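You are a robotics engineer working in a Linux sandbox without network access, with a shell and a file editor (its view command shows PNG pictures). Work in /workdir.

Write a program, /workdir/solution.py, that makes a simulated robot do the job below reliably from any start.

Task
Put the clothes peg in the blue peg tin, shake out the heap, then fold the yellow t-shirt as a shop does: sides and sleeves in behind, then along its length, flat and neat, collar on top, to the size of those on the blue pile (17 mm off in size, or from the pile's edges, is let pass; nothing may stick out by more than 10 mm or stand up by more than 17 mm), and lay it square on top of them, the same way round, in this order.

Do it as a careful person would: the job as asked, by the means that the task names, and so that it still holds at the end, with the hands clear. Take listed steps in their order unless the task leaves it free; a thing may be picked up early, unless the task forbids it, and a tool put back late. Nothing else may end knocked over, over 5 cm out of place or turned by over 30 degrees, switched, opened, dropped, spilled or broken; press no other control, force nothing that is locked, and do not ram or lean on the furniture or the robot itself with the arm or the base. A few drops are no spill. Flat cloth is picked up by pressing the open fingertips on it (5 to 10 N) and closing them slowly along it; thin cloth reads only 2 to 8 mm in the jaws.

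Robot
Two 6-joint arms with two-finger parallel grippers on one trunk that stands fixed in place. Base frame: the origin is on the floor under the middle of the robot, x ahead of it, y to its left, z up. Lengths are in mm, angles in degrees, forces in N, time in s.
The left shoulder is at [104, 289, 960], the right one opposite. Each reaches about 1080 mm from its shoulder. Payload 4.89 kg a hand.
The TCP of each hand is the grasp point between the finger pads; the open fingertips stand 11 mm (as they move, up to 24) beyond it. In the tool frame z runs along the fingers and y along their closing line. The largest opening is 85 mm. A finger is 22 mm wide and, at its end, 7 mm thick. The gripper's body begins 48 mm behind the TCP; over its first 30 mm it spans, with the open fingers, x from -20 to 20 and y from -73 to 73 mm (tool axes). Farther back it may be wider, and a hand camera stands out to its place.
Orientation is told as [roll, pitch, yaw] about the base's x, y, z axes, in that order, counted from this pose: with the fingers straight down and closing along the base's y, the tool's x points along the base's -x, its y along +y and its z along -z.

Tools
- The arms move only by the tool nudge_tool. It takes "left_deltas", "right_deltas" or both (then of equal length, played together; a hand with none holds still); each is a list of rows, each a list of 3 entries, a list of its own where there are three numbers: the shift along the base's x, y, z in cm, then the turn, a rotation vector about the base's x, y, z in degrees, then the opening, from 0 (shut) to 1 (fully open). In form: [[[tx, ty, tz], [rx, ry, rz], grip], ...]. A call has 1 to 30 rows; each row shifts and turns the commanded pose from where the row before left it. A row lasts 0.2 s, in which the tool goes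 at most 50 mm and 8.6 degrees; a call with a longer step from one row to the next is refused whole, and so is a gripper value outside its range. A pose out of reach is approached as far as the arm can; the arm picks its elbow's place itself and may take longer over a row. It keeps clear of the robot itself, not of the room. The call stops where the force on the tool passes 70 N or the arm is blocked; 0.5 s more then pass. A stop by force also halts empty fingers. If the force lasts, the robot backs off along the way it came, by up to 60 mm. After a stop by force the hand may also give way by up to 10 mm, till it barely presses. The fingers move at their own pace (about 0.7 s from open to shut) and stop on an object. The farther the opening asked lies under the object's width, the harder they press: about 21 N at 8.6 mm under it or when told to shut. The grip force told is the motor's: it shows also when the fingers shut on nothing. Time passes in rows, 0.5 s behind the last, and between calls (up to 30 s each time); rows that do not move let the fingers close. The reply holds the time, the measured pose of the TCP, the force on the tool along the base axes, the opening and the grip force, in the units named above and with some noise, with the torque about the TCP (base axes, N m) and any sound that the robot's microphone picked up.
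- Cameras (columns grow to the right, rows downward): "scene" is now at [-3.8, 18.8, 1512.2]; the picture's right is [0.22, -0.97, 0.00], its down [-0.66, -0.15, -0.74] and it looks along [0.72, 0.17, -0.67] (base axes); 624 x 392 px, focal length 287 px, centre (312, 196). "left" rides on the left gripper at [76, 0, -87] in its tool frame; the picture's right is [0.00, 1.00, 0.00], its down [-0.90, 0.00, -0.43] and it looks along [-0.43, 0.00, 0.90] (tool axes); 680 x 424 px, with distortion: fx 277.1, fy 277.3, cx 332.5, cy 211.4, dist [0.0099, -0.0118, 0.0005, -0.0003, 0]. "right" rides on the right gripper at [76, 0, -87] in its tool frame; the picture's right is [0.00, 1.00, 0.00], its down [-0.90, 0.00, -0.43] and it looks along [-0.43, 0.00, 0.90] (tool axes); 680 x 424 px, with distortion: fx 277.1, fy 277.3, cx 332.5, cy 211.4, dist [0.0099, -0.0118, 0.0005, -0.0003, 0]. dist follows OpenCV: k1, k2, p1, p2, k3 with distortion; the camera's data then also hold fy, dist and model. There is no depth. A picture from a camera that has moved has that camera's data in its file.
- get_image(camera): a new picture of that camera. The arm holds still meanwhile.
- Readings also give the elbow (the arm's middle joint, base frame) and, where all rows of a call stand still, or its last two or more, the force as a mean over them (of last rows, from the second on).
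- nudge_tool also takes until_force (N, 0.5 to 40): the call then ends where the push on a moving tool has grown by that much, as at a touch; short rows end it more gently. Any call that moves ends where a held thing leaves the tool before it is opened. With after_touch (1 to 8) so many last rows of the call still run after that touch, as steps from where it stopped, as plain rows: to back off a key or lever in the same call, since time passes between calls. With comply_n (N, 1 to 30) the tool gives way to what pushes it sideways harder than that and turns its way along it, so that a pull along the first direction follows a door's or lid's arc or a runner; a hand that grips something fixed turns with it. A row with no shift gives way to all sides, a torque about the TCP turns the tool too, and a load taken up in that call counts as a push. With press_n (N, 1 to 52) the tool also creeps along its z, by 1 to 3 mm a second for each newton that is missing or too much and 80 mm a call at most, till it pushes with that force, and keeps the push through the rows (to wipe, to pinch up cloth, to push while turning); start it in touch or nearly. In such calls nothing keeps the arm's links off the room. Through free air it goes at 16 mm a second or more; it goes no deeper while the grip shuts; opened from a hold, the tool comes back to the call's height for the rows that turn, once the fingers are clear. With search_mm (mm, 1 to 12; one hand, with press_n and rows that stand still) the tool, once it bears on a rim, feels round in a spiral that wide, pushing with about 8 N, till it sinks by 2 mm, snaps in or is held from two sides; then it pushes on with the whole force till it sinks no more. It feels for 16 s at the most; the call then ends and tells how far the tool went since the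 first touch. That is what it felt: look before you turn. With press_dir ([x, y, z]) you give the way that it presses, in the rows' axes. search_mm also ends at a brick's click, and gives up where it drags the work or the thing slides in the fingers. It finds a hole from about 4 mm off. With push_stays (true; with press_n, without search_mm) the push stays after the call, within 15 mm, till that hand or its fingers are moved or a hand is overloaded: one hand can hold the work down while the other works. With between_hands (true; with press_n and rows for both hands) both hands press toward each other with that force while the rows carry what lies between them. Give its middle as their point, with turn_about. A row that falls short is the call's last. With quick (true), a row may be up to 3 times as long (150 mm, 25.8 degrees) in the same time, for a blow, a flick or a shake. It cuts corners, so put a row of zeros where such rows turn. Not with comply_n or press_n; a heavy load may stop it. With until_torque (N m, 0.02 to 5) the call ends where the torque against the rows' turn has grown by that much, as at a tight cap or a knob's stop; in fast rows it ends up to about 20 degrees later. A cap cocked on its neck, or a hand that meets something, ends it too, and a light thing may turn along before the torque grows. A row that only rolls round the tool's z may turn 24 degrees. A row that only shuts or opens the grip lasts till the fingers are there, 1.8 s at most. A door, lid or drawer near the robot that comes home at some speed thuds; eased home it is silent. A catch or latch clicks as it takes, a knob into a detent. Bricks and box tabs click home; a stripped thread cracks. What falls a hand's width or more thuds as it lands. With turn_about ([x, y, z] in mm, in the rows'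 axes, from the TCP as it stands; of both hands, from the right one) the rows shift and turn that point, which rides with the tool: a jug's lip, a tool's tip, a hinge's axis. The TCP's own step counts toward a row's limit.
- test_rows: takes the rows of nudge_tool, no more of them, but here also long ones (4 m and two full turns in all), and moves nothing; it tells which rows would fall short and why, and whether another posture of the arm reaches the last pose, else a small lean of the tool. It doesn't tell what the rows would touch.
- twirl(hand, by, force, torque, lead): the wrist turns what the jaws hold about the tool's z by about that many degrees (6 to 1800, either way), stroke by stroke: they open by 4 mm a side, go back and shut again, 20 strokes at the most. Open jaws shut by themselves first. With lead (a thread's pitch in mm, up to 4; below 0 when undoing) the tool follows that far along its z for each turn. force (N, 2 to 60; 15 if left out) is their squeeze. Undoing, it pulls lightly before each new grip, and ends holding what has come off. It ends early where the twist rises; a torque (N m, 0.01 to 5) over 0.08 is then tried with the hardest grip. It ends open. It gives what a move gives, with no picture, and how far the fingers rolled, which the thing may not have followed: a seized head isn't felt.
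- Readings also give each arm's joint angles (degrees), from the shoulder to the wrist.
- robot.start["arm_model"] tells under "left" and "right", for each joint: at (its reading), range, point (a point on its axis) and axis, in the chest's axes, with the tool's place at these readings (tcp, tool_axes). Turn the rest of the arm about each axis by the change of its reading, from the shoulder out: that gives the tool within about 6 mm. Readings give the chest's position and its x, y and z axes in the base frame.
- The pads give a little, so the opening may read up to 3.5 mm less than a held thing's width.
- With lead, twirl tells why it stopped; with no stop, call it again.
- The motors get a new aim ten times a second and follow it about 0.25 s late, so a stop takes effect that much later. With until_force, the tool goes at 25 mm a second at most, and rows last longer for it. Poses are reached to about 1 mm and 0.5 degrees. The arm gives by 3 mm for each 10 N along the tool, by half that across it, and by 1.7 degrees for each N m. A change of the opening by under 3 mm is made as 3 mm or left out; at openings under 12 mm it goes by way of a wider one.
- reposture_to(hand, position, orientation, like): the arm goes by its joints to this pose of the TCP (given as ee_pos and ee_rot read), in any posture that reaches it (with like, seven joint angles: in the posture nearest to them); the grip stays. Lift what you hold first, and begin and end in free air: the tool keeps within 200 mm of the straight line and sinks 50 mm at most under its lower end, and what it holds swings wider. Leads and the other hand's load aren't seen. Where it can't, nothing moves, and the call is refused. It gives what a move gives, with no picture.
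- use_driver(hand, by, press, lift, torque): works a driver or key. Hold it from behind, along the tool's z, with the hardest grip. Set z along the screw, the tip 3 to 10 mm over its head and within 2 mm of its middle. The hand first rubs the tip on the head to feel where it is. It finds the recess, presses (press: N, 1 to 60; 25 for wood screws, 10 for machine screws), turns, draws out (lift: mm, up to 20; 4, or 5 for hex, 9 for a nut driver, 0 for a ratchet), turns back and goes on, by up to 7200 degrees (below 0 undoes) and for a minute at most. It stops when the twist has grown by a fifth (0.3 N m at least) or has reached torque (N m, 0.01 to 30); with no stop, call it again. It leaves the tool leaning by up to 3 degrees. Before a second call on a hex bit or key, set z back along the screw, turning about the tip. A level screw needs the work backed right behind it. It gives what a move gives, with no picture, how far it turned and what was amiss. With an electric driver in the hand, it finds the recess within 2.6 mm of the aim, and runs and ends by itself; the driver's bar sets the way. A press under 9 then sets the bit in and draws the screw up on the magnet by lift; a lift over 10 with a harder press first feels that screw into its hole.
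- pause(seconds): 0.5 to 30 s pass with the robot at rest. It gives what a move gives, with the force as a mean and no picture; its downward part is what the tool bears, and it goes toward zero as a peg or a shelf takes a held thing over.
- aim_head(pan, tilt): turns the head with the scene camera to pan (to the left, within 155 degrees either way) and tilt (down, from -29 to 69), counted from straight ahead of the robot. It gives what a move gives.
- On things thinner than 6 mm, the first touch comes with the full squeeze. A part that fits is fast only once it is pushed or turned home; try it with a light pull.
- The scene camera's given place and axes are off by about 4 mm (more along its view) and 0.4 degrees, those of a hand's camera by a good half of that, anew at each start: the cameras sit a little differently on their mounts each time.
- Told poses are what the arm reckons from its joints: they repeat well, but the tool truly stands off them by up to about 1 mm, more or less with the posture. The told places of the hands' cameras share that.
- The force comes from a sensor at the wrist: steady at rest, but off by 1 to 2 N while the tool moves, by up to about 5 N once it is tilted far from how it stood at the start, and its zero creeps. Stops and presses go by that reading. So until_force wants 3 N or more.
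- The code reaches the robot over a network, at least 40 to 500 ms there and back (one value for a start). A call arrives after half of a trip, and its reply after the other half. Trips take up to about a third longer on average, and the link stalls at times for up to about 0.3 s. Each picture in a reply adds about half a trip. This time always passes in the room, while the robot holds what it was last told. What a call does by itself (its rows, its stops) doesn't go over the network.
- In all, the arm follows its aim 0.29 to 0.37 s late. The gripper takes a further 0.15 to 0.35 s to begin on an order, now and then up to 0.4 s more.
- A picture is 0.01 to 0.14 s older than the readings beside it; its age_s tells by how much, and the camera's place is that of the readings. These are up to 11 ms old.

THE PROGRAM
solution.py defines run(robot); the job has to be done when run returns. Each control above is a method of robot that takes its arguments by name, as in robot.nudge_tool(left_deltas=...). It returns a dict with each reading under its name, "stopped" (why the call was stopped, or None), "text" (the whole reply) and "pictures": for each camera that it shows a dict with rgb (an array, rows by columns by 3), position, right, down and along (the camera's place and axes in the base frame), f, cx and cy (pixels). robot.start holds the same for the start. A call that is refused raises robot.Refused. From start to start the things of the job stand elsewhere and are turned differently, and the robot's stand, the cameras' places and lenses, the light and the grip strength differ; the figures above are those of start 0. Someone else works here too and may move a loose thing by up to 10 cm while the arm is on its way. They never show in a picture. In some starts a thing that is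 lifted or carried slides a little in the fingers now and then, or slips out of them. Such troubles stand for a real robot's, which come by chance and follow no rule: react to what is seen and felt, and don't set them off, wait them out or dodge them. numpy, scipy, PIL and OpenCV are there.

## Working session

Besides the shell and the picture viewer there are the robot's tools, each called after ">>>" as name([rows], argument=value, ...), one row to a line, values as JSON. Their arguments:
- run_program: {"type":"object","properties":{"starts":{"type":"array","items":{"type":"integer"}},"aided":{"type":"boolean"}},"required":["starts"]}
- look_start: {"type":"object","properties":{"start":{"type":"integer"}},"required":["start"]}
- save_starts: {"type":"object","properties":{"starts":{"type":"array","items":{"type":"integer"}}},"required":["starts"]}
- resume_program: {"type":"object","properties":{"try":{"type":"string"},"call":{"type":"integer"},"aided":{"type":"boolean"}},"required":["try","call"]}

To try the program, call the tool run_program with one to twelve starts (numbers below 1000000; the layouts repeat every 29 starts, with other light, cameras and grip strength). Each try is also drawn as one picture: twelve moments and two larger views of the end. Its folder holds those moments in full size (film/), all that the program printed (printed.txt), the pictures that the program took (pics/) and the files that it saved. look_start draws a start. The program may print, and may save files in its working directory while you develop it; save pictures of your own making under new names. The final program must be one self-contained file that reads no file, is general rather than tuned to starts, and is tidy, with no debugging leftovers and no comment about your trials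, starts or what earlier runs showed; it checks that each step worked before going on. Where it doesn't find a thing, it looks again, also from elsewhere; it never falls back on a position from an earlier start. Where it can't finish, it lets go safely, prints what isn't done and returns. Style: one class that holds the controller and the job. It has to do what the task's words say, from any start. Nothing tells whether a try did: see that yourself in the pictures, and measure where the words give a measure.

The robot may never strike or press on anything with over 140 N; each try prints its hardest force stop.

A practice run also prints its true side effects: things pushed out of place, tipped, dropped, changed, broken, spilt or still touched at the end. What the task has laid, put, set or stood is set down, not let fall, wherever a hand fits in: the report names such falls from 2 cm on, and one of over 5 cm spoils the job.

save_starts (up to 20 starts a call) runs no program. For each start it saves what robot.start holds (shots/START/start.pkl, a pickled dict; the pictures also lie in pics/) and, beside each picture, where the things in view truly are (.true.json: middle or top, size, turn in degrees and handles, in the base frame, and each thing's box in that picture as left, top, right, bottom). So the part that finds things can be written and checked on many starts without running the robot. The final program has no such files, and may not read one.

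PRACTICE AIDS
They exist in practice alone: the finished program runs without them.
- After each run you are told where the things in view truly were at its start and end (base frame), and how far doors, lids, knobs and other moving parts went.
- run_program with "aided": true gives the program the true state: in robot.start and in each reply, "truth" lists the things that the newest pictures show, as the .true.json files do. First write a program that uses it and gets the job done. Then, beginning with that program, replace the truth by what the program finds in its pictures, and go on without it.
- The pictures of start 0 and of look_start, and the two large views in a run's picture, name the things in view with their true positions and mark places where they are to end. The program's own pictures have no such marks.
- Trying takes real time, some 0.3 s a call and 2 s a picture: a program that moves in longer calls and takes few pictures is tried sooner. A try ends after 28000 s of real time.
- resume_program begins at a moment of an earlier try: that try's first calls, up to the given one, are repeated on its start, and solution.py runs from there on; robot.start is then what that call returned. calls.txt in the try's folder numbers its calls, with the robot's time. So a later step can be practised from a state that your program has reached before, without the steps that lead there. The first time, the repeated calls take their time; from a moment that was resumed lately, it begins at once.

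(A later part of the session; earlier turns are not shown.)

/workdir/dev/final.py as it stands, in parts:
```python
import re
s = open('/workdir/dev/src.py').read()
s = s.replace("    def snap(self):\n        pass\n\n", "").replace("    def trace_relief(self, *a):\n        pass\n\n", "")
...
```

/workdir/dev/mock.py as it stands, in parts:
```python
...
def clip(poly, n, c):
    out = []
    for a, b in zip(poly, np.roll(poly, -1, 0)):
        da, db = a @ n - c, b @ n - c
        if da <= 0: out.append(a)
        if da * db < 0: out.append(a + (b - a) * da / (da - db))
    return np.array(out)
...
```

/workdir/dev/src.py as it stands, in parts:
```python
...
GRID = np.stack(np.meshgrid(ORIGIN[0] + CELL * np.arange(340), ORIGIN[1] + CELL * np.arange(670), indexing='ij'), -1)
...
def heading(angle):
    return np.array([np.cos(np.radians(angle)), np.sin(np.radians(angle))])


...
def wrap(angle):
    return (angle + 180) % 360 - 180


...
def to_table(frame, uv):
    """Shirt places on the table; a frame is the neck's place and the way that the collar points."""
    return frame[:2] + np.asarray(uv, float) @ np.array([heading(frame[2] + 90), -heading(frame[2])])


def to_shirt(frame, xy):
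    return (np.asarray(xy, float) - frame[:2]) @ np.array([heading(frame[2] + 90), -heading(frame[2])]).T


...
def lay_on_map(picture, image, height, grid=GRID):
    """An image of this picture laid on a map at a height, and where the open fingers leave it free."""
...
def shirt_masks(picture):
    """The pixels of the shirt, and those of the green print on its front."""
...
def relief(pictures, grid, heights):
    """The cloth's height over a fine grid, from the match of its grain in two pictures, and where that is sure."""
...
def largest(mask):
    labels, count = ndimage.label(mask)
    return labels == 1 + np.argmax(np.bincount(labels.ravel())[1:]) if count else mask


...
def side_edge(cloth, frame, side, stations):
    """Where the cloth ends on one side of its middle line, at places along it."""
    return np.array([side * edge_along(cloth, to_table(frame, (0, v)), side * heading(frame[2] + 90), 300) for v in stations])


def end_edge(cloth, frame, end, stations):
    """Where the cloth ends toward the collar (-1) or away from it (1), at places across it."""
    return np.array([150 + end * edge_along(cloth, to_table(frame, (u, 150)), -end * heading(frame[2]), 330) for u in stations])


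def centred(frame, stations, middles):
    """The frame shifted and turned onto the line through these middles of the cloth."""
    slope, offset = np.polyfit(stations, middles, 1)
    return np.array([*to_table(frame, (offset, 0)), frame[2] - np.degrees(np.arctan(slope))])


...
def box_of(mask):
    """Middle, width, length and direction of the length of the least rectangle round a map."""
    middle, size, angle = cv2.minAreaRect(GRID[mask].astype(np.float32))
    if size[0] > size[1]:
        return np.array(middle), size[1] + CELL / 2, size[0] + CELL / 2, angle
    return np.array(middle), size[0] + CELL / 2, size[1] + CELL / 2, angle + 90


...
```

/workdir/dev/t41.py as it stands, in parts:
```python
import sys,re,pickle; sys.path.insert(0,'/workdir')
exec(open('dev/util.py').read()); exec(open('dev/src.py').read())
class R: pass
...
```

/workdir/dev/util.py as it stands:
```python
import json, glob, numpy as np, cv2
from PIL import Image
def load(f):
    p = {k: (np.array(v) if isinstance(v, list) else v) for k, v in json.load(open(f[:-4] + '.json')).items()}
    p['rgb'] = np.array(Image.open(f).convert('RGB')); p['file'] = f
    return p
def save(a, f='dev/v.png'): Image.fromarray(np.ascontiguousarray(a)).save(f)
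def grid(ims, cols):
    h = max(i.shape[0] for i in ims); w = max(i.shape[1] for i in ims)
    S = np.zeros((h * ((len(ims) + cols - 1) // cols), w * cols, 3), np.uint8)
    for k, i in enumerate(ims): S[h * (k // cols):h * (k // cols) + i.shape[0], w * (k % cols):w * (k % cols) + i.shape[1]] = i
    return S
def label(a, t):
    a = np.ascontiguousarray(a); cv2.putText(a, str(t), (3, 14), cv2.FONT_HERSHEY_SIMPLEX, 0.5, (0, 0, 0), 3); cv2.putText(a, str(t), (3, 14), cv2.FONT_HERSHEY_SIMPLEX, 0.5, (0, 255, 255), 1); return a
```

View /workdir/runs/039_start106/film.png

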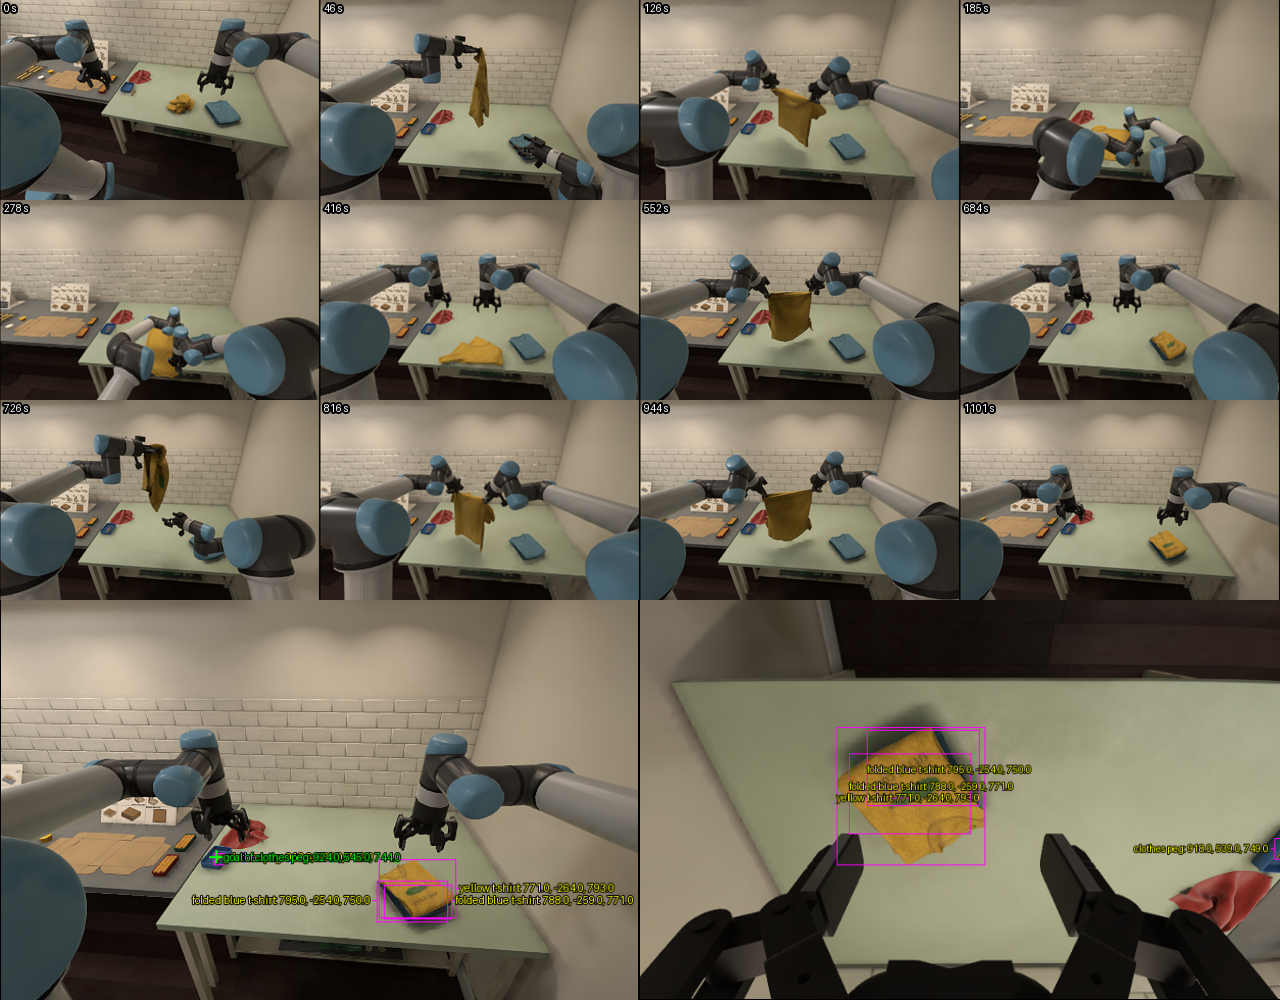

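```bash
cd /workdir && cat runs/039_start100/printed.txt | head -5; cat > dev/t42.py <<'EOF'
import sys,re; sys.path.insert(0,'/workdir')
exec(open('dev/util.py').read()); exec(open('dev/src.py').read())
TRUE = {100: (783,-368,-99), 101: (825,-381,-90), 102: (831,-306,-120), 103: (803,-256,-100), 104: (816,-248,-73), 105: (848,-249,-95),
        106: (788,-259,-64), 107: (786,-234,-94), 108: (860,-361,-65), 109: (759,-389,-80), 110: (797,-256,-107), 111: (774,-252,-76)}
if len(sys.argv) > 2: TRUE = eval(sys.argv[2])
rows=[]; rel=[]
for s, (x, y, a) in TRUE.items():
    pile = np.array([x, y, a + 90.])
    fs = sorted(glob.glob(f'runs/{sys.argv[1]}_start{s}/pics/*_right.png'))[-3:]
    top, *pair = [load(f) for f in fs]
    patch = np.stack(np.meshgrid(np.arange(-150., 150., 1.), np.arange(-160., 160., 1.), indexing='ij'), -1)
    grid_ = to_table(pile, patch)
    im, _ = lay_on_map(top, top['rgb'], 794., grid_)
    m, _ = lay_on_map(top, shirt_masks(top)[0], 794., grid_); m = m > .5
    im = np.clip(im * min(2.2, 200 / np.median(im[m][:, 0])), 0, 255).astype(np.uint8).transpose(1, 0, 2)[:, ::-1].copy()
    for d, c in ((0, (0, 255, 255)), (17, (255, 0, 0))):
        cv2.rectangle(im, (int(150 - 94.5 - d), int(160 - 114.5 - d)), (int(150 + 94.5 + d), int(160 + 114.5 + d)), c, 1)
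    rows.append(label(im, s))
    uv = patch[m]
    _, w, l, ang = box_of.__wrapped__(m) if hasattr(box_of, '__wrapped__') else (0, *sorted(cv2.minAreaRect(uv.astype(np.float32))[1]), cv2.minAreaRect(uv.astype(np.float32))[2])
    L = [patch[:, j][m[:, j]][:, 0].max() for j in range(90, 255, 5)]; R = [patch[:, j][m[:, j]][:, 0].min() for j in range(90, 255, 5)]
    B = [patch[i][m[i]][:, 1].max() for i in range(80, 221, 5)]
    p2 = np.stack(np.meshgrid(np.arange(-115., 116., 1.25), np.arange(-130., 131., 1.25), indexing='ij'), -1)
    surface, sure = relief(pair, to_table(pile, p2), 782 + np.arange(-14., 70., 1.5))
    med = np.median(surface[sure])
    c = cv2.applyColorMap(np.clip((surface - med + 15) / 32 * 255, 0, 255).astype(np.uint8), cv2.COLORMAP_JET)[..., ::-1] * sure[..., None]
    rel.append(label(cv2.resize(c.astype(np.uint8).transpose(1, 0, 2)[:, ::-1], None, fx=1.3, fy=1.3), s))
    print(s, 'rect %.0f x %.0f' % (w, l), 'median width %.0f' % np.median(np.subtract(L, R)), '| edges off: left %.0f..%.0f right %.0f..%.0f fold %.0f..%.0f collar %.0f' % (min(L) - 94.5, max(L) - 94.5, -max(R) - 94.5, -min(R) - 94.5, min(B) - 114.5, max(B) - 114.5, -uv[:, 1].min() - 114.5),
          '| thick %.0f rise %.0f' % (med - 782, surface[sure].max() - med))
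save(grid(rows, 4)); save(grid(rel, 6), 'dev/v2.png')
EOF
python dev/t42.py 039
```

```text
Done.
100 rect 204 x 229 median width 190 | edges off: left 0..10 right -6..4 fold 4..10 collar -10 | thick 20 rise 9
101 rect 182 x 234 median width 177 | edges off: left -0..2 right -16..-10 fold -6..2 collar 4 | thick 22 rise 9
102 rect 195 x 233 median width 190 | edges off: left -8..4 right -2..4 fold -2..4 collar -2 | thick 19 rise 12
103 rect 185 x 223 median width 178 | edges off: left -16..-10 right 2..8 fold -10..-6 collar 0 | thick 25 rise 9
104 rect 186 x 226 median width 181 | edges off: left -4..0 right -10..-0 fold -8..2 collar -6 | thick 22 rise 10
105 rect 192 x 225 median width 187 | edges off: left -6..2 right -4..4 fold -10..-2 collar 0 | thick 18 rise 9
106 rect 193 x 227 median width 185 | edges off: left -8..6 right -10..-2 fold -2..6 collar -6 | thick 18 rise 10
107 rect 193 x 221 median width 183 | edges off: left -6..-0 right -4..4 fold -4..2 collar -10 | thick 22 rise 9
108 rect 192 x 224 median width 184 | edges off: left -4..2 right -4..0 fold -10..0 collar -2 | thick 18 rise 9
109 rect 192 x 225 median width 182 | edges off: left -14..0 right -2..2 fold -10..-2 collar -0 | thick 20 rise 10
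110 rect 194 x 231 median width 188 | edges off: left -0..4 right -10..2 fold -6..2 collar 2 | thick 24 rise 10
111 rect 200 x 228 median width 192 | edges off: left 0..10 right -6..2 fold 4..12 collar -12 | thick 20 rise 12
```

View /workdir/dev/v.png

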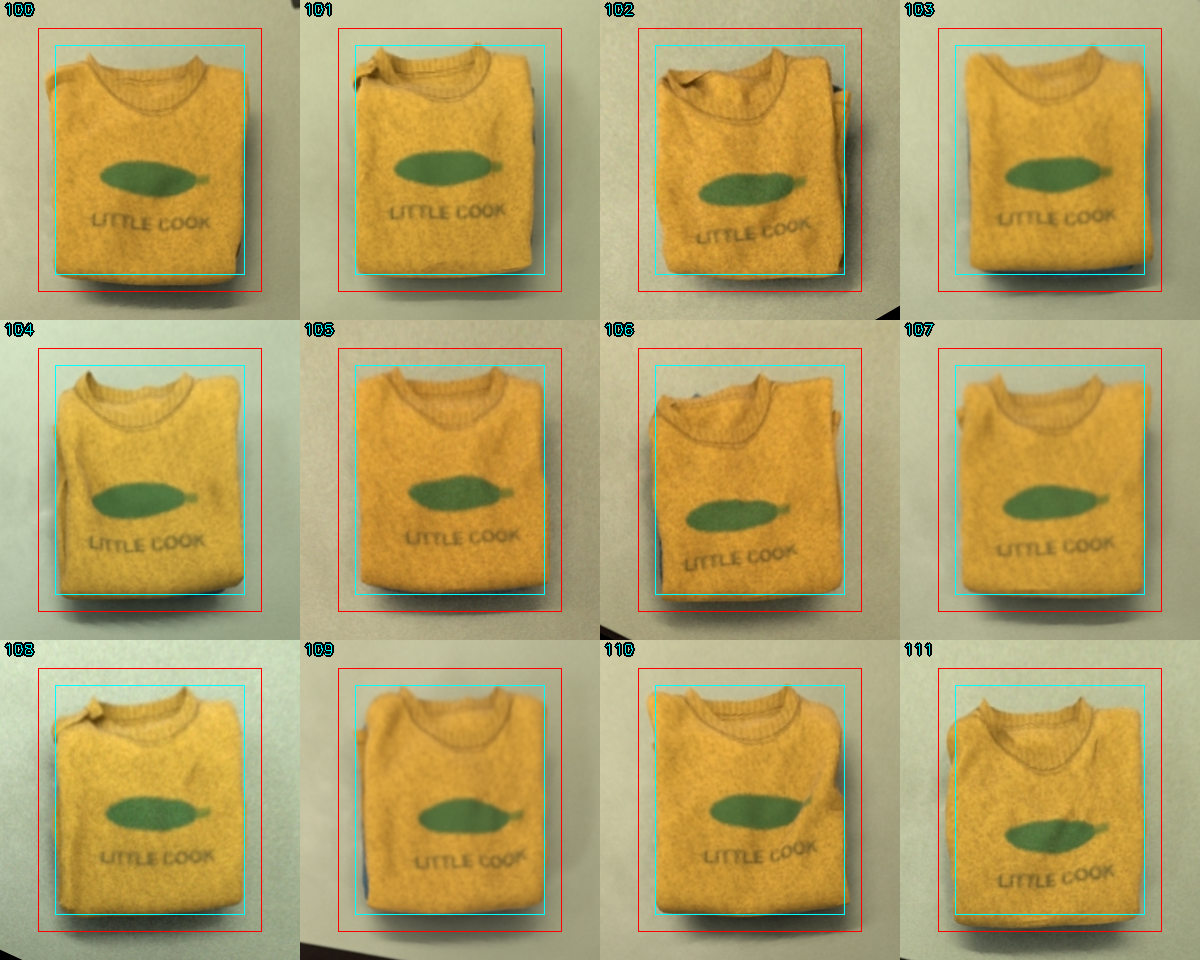

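```bash
cd /workdir && cat > dev/t43.py <<'EOF'
import sys,re; sys.path.insert(0,'/workdir')
exec(open('dev/util.py').read()); exec(open('dev/src.py').read())
TRUE = {100: (783,-368,-99), 101: (825,-381,-90), 102: (831,-306,-120), 103: (803,-256,-100), 104: (816,-248,-73), 105: (848,-249,-95),
        106: (788,-259,-64), 107: (786,-234,-94), 108: (860,-361,-65), 109: (759,-389,-80), 110: (797,-256,-107), 111: (774,-252,-76)}
rows=[]
for s, (x, y, a) in TRUE.items():
    pile = np.array([x, y, a + 90.])
    fs = sorted(glob.glob(f'runs/039_start{s}/pics/*_right.png'))
    top = load(fs[-3]); cloth = largest(lay_on_map(top, shirt_masks(top)[0], 794.)[0] > .5)
    frame = np.array([*(GRID[cloth].mean(0) + 115 * heading(pile[2])), pile[2]]); st = np.arange(55., 196., 14.)
    for _ in range(2): frame = centred(frame, st, np.mean([side_edge(cloth, frame, side, st) for side in (1, -1)], 0))
    uv = to_shirt(frame, GRID[cloth]); l, r = side_edge(cloth, frame, 1, st), side_edge(cloth, frame, -1, st); b = end_edge(cloth, frame, 1, range(-70, 71, 10))
    print(s, 'turn %.1f' % wrap(frame[2] - pile[2]), 'sticks out: left %.0f right %.0f fold %.0f' % (uv[:, 0].max() - np.median(l), np.median(r) - uv[:, 0].min(), uv[:, 1].max() - np.median(b)))
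    first = load(fs[1])
    patch = np.stack(np.meshgrid(np.arange(-130., 130., 1.3), np.arange(-150., 150., 1.3), indexing='ij'), -1)
    im = lay_on_map(first, first['rgb'], 778., to_table(pile, patch))[0]
    rows.append(label(np.clip(im * 1.6, 0, 255).astype(np.uint8).transpose(1, 0, 2)[:, ::-1].copy(), s))
save(grid(rows, 6))
EOF
python dev/t43.py; python - <<'EOF'
from PIL import Image
a, b = Image.open('/workdir/dev/v.png'), Image.open('/workdir/dev/v2.png')
c = Image.new('RGB', (max(a.width, b.width), a.height + b.height)); c.paste(a, (0, 0)); c.paste(b, (0, a.height)); c.save('/workdir/dev/v.png')
EOF
```

```text
100 turn -0.6 sticks out: left 9 right 4 fold 1
101 turn -0.2 sticks out: left 3 right 1 fold 1
102 turn 0.8 sticks out: left 4 right 4 fold 1
103 turn 1.0 sticks out: left 3 right 3 fold 1
104 turn 2.6 sticks out: left 0 right 3 fold 1
105 turn 2.9 sticks out: left 0 right 2 fold 0
106 turn 4.2 sticks out: left 2 right 6 fold 1
107 turn 0.0 sticks out: left 3 right 4 fold 1
108 turn 0.8 sticks out: left 3 right 3 fold 1
109 turn 2.7 sticks out: left 4 right 4 fold 1
110 turn 2.7 sticks out: left 4 right 2 fold 4
111 turn 0.9 sticks out: left 4 right 2 fold 1
```

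View /workdir/dev/v.png

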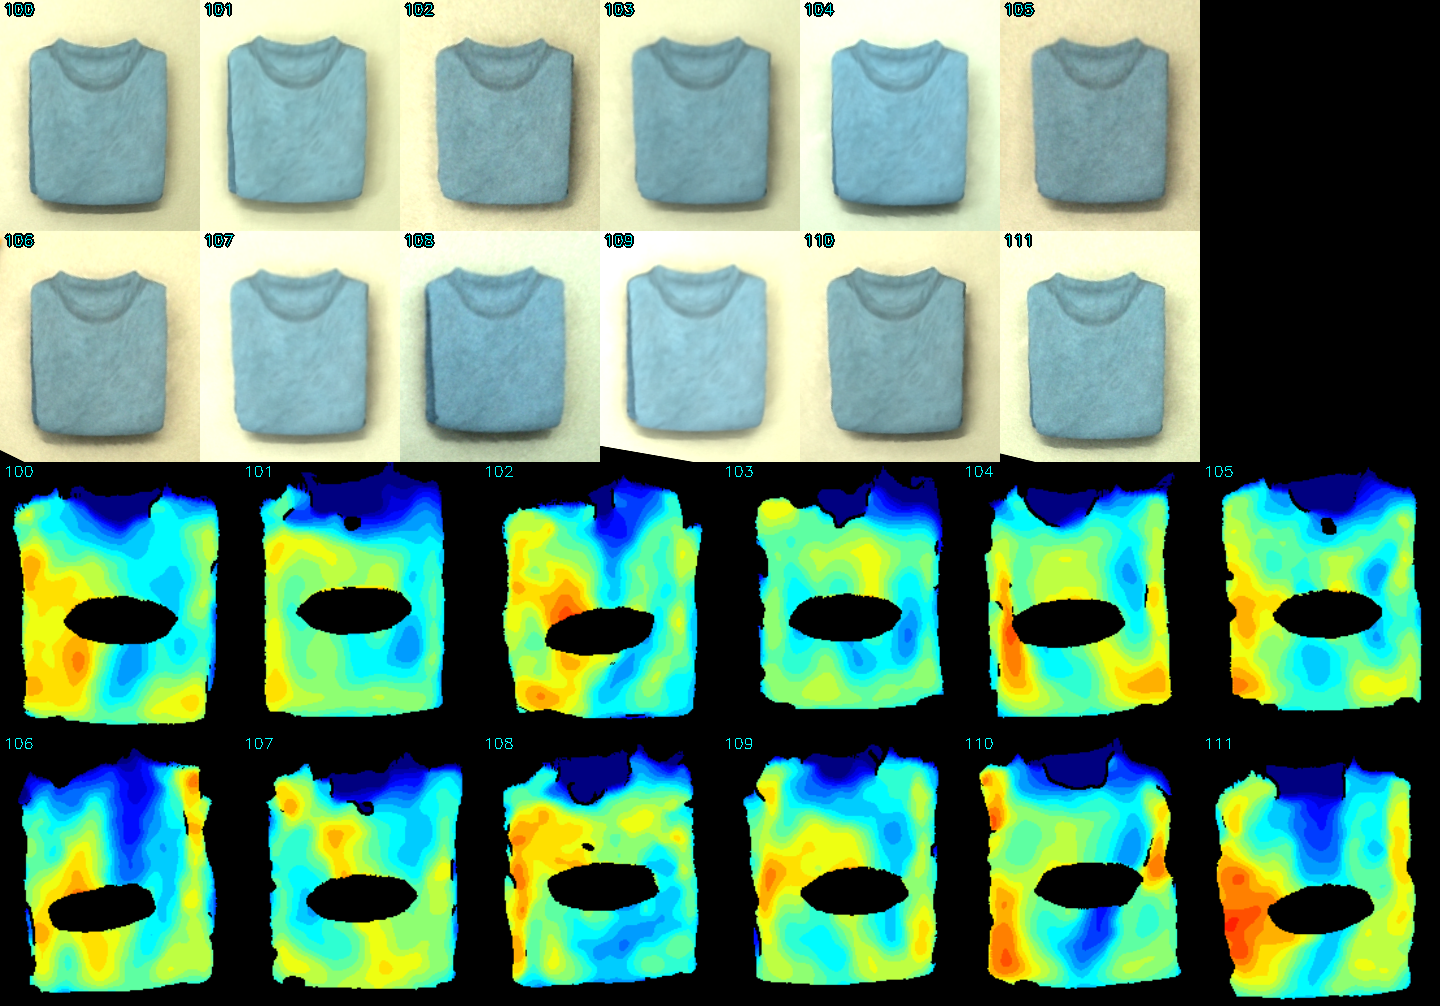

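```bash
cd /workdir && cat > dev/t44.py <<'EOF'
import sys,re; sys.path.insert(0,'/workdir')
exec(open('dev/util.py').read()); exec(open('dev/src.py').read())
rows=[]
for s in sys.argv[2].split(','):
    d = f'runs/{sys.argv[1]}_start{s}'
    times = dict(re.findall(r'(?m)^\D*(\d+)\D+([\d.]+)', open(d + '/calls.txt').read()))
    for f in sorted(glob.glob(d + '/pics/*_right.png'))[3:]:
        p = load(f)
        if p['along'][2] > -0.6 or p['position'][2] < 1080 or p['position'][2] < 1145 and p['position'][1] < -100: continue
        im = lay_on_map(p, p['rgb'], 750.)[0]
        y = GRID[0, :, 1]; lo = int(np.clip((p['position'][1] + 640) / 2 - 120 + 70 * (p['position'][1] > -100 and abs(p['position'][1] - 30) < 8), 0, 400))
        im = np.clip(im[20:270, lo:lo + 270] * 1.35, 0, 255).astype(np.uint8)[::-1, ::-1]
        n = f.split('/')[-1][:3]
        rows.append(label(cv2.resize(im, None, fx=float(sys.argv[3]), fy=float(sys.argv[3]), interpolation=cv2.INTER_AREA), f'{s} {n}'))
save(grid(rows, int(sys.argv[4]))); print(len(rows))
EOF
python dev/t44.py 039 102,106 0.62 10; head -5 runs/039_start102/calls.txt
```

```text
75
1 2.1 s nudge_tool
2 2.2 s get_image
3 4.0 s nudge_tool
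4 4.1 s get_image
5 6.0 s nudge_tool
```

View /workdir/dev/v.png

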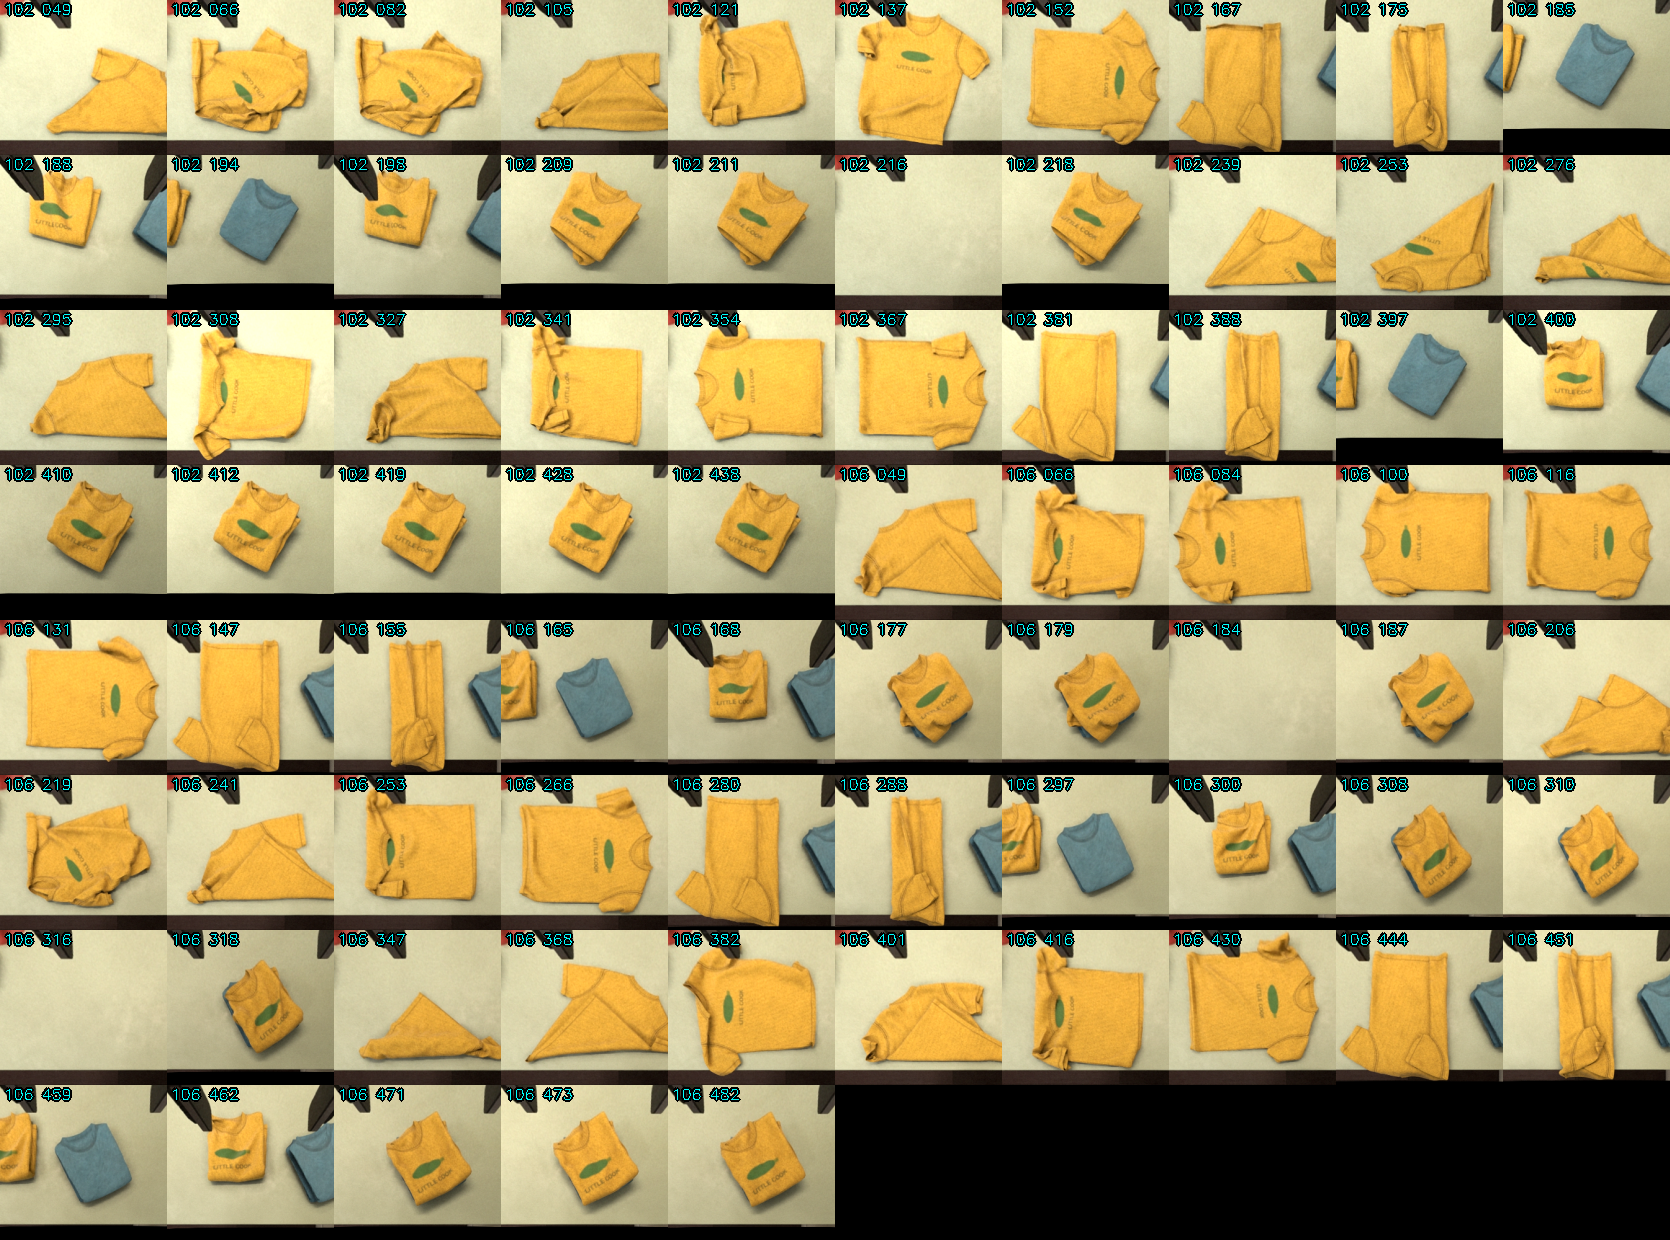

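```bash
cd /workdir && python dev/t44.py 039 100,101,103,104,105,107,108,109,110,111 0.45 14; for s in 100 101 102 103 104 105 106 107 108 109 110 111; do echo -n "$s: "; grep -n aim_head runs/039_start$s/calls.txt | cut -d: -f2 | tr '\n' ' '; echo; done
```

```text
122
100: 18 31.7 s aim_head 
101: 18 26.7 s aim_head 
102: 18 25.3 s aim_head 180 409.9 s aim_head 
103: 18 33.6 s aim_head 
104: 26 50.1 s aim_head 
105: 18 29.0 s aim_head 
106: 18 28.4 s aim_head 148 364.2 s aim_head 271 681.7 s aim_head 
107: 18 33.5 s aim_head 
108: 18 25.4 s aim_head 
109: 18 32.6 s aim_head 
110: 18 26.2 s aim_head 
111: 26 39.8 s aim_head 
```

View /workdir/dev/v.png

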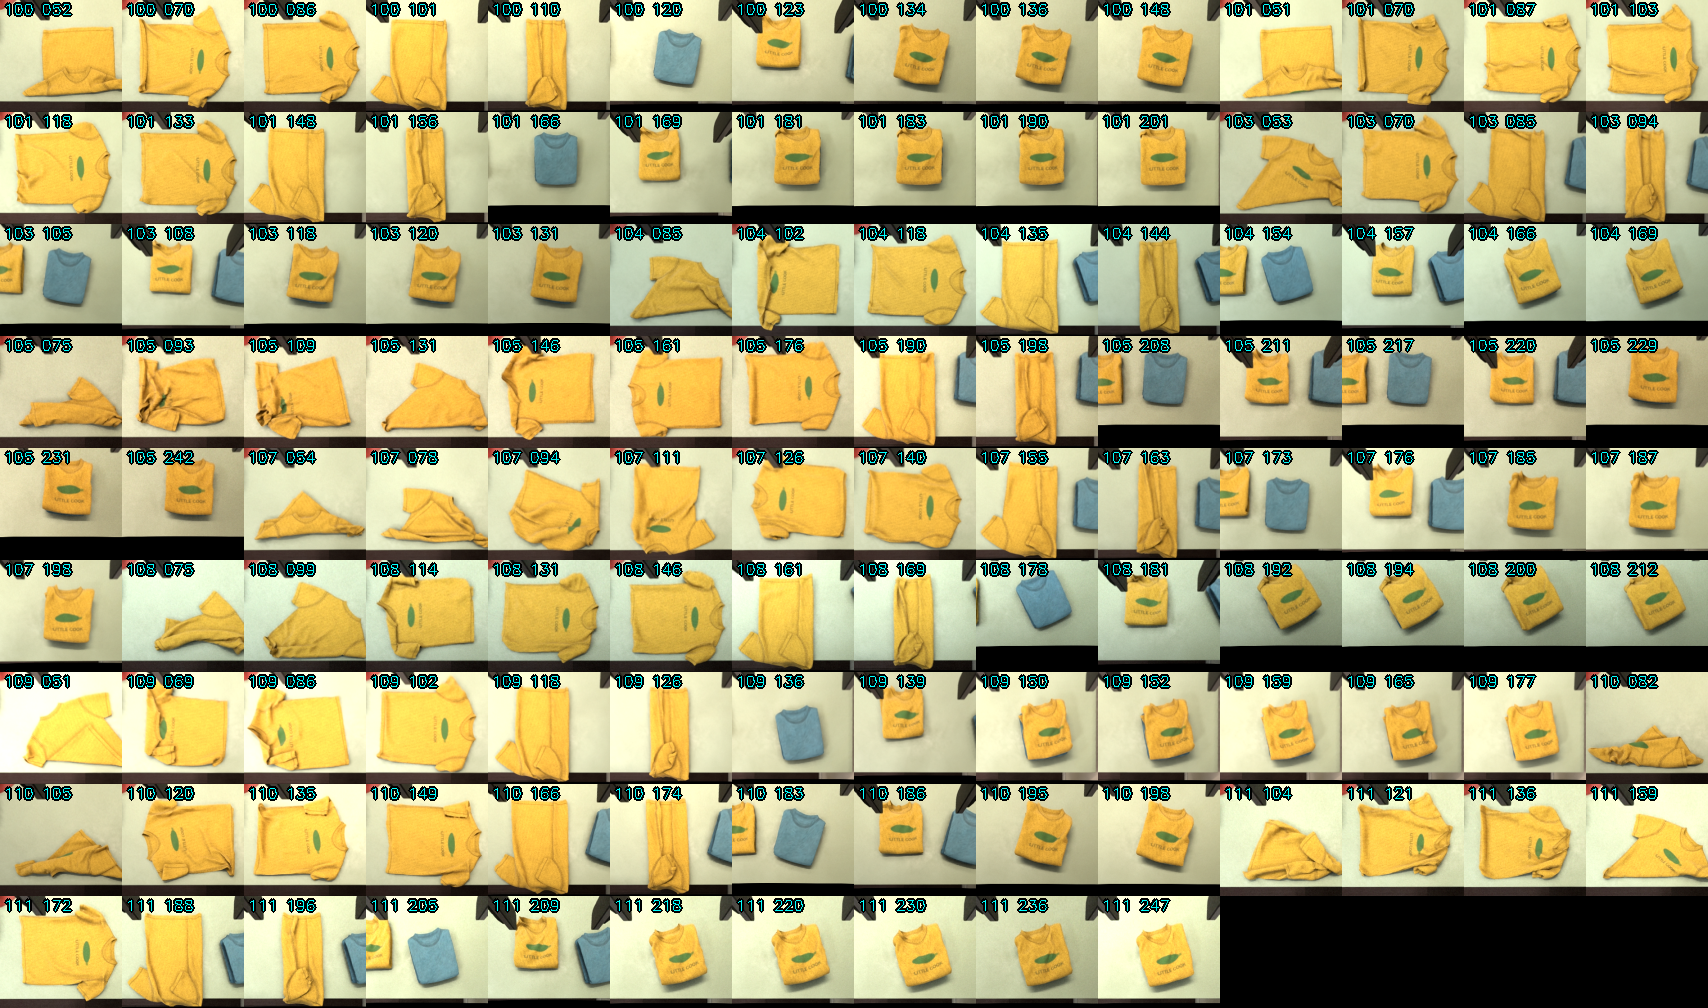

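```bash
cd /workdir && head -27 runs/039_start104/calls.txt | tr '\n' ';'; echo; head -27 runs/039_start111/calls.txt | tr '\n' ';'; echo; head -18 runs/039_start103/calls.txt | tr '\n' ';'; echo; python - <<'EOF'
exec(open('dev/util.py').read())
rows=[]
for s in (104, 111):
    for f in sorted(glob.glob(f'runs/039_start{s}/pics/*_left.png'))[1:6]:
        rows.append(label(cv2.resize(load(f)['rgb'], None, fx=.52, fy=.52, interpolation=cv2.INTER_AREA), f'{s} {f[-12:-9]}'))
save(grid(rows,5))
EOF
```

```text
1 2.2 s nudge_tool;2 2.7 s get_image;3 5.2 s nudge_tool;4 5.8 s get_image;5 8.4 s nudge_tool;6 10.8 s nudge_tool;7 12.7 s nudge_tool;8 14.7 s nudge_tool;9 17.6 s nudge_tool;10 18.1 s get_image;11 21.0 s nudge_tool;12 21.4 s get_image;13 24.1 s nudge_tool;14 26.5 s nudge_tool;15 28.7 s nudge_tool;16 31.5 s nudge_tool;17 33.1 s nudge_tool;18 36.4 s nudge_tool;19 38.3 s nudge_tool;20 41.0 s nudge_tool;21 41.6 s get_image;22 44.5 s nudge_tool;23 44.9 s get_image;24 47.7 s nudge_tool;25 48.2 s get_image;26 50.1 s aim_head;27 52.3 s nudge_tool;
1 3.3 s nudge_tool;2 3.4 s get_image;3 5.3 s nudge_tool;4 5.4 s get_image;5 8.3 s nudge_tool;6 10.3 s nudge_tool;7 11.9 s nudge_tool;8 13.5 s nudge_tool;9 15.7 s nudge_tool;10 15.8 s get_image;11 17.7 s nudge_tool;12 17.8 s get_image;13 19.8 s nudge_tool;14 21.8 s nudge_tool;15 23.6 s nudge_tool;16 26.1 s nudge_tool;17 27.2 s nudge_tool;18 30.2 s nudge_tool;19 31.8 s nudge_tool;20 34.0 s nudge_tool;21 34.1 s get_image;22 36.2 s nudge_tool;23 36.3 s get_image;24 38.3 s nudge_tool;25 38.5 s get_image;26 39.8 s aim_head;27 41.7 s nudge_tool;
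1 2.6 s nudge_tool;2 3.1 s get_image;3 5.5 s nudge_tool;4 6.0 s get_image;5 8.5 s nudge_tool;6 10.9 s nudge_tool;7 12.9 s nudge_tool;8 15.2 s nudge_tool;9 16.8 s nudge_tool;10 20.1 s nudge_tool;11 22.1 s nudge_tool;12 24.6 s nudge_tool;13 25.1 s get_image;14 28.0 s nudge_tool;15 28.5 s get_image;16 31.2 s nudge_tool;17 31.6 s get_image;18 33.6 s aim_head;
```

View /workdir/dev/v.png

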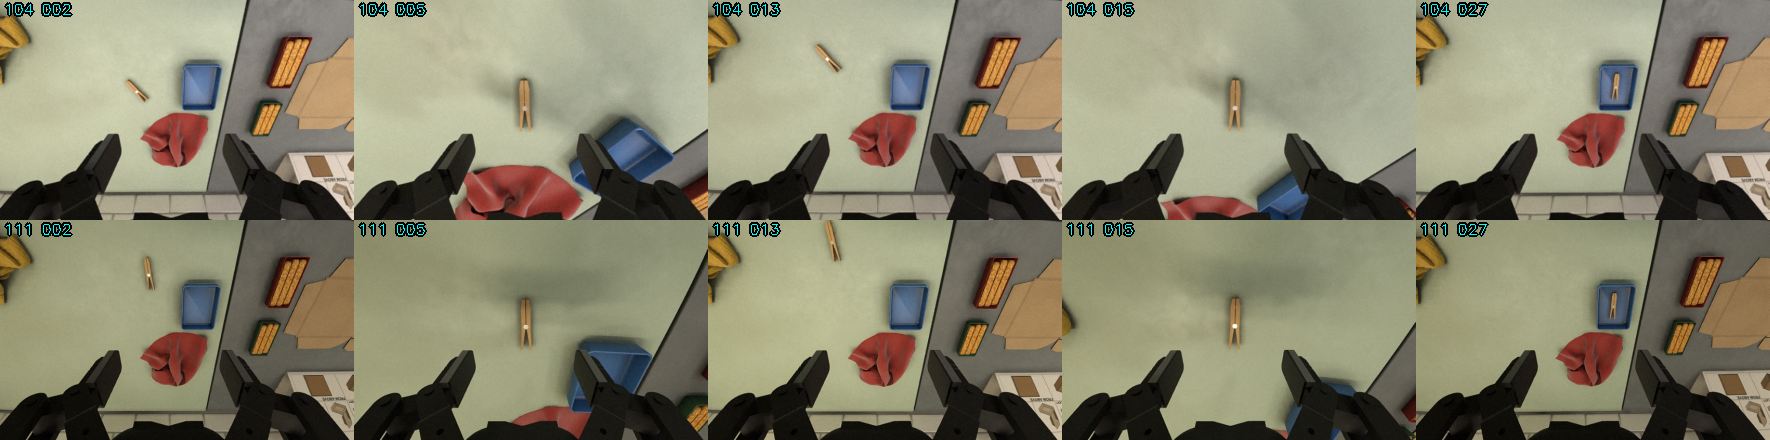

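```bash
cd /workdir && cmp solution.py runs/039_start100/solution.py && echo identical; python - <<'EOF'
import ast, re
s = open('solution.py').read(); t = ast.parse(s)
print('classes', [n.name for n in t.body if isinstance(n, ast.ClassDef)])
names = [n.name for n in ast.walk(t) if isinstance(n, ast.FunctionDef)] + re.findall(r'(?m)^\s*([A-Z_]{3,}) =', s)
print('unused', [n for n in names if len(re.findall(r'\b%s\b' % n, s)) < 2 and not n.startswith('__')])
print('io/debug', re.findall(r'\bopen\(|imwrite|np\.save|truth|sleep|trial\b|TODO', s))
EOF
grep -n "print(" solution.py
```

```text
identical
classes ['ShirtFolder']
unused []
io/debug []
1210:                print('Starting over: %s.' % trouble)
1223:            print('Stopped: %s. Not done: %s.' % (trouble, '; '.join(undone)))
1228:            print('The hands are not drawn back: %s.' % trouble)
1230:            print('Not done well: %s.' % '; '.join(sorted(set(self.flaws))) if self.flaws else 'Done.')
```

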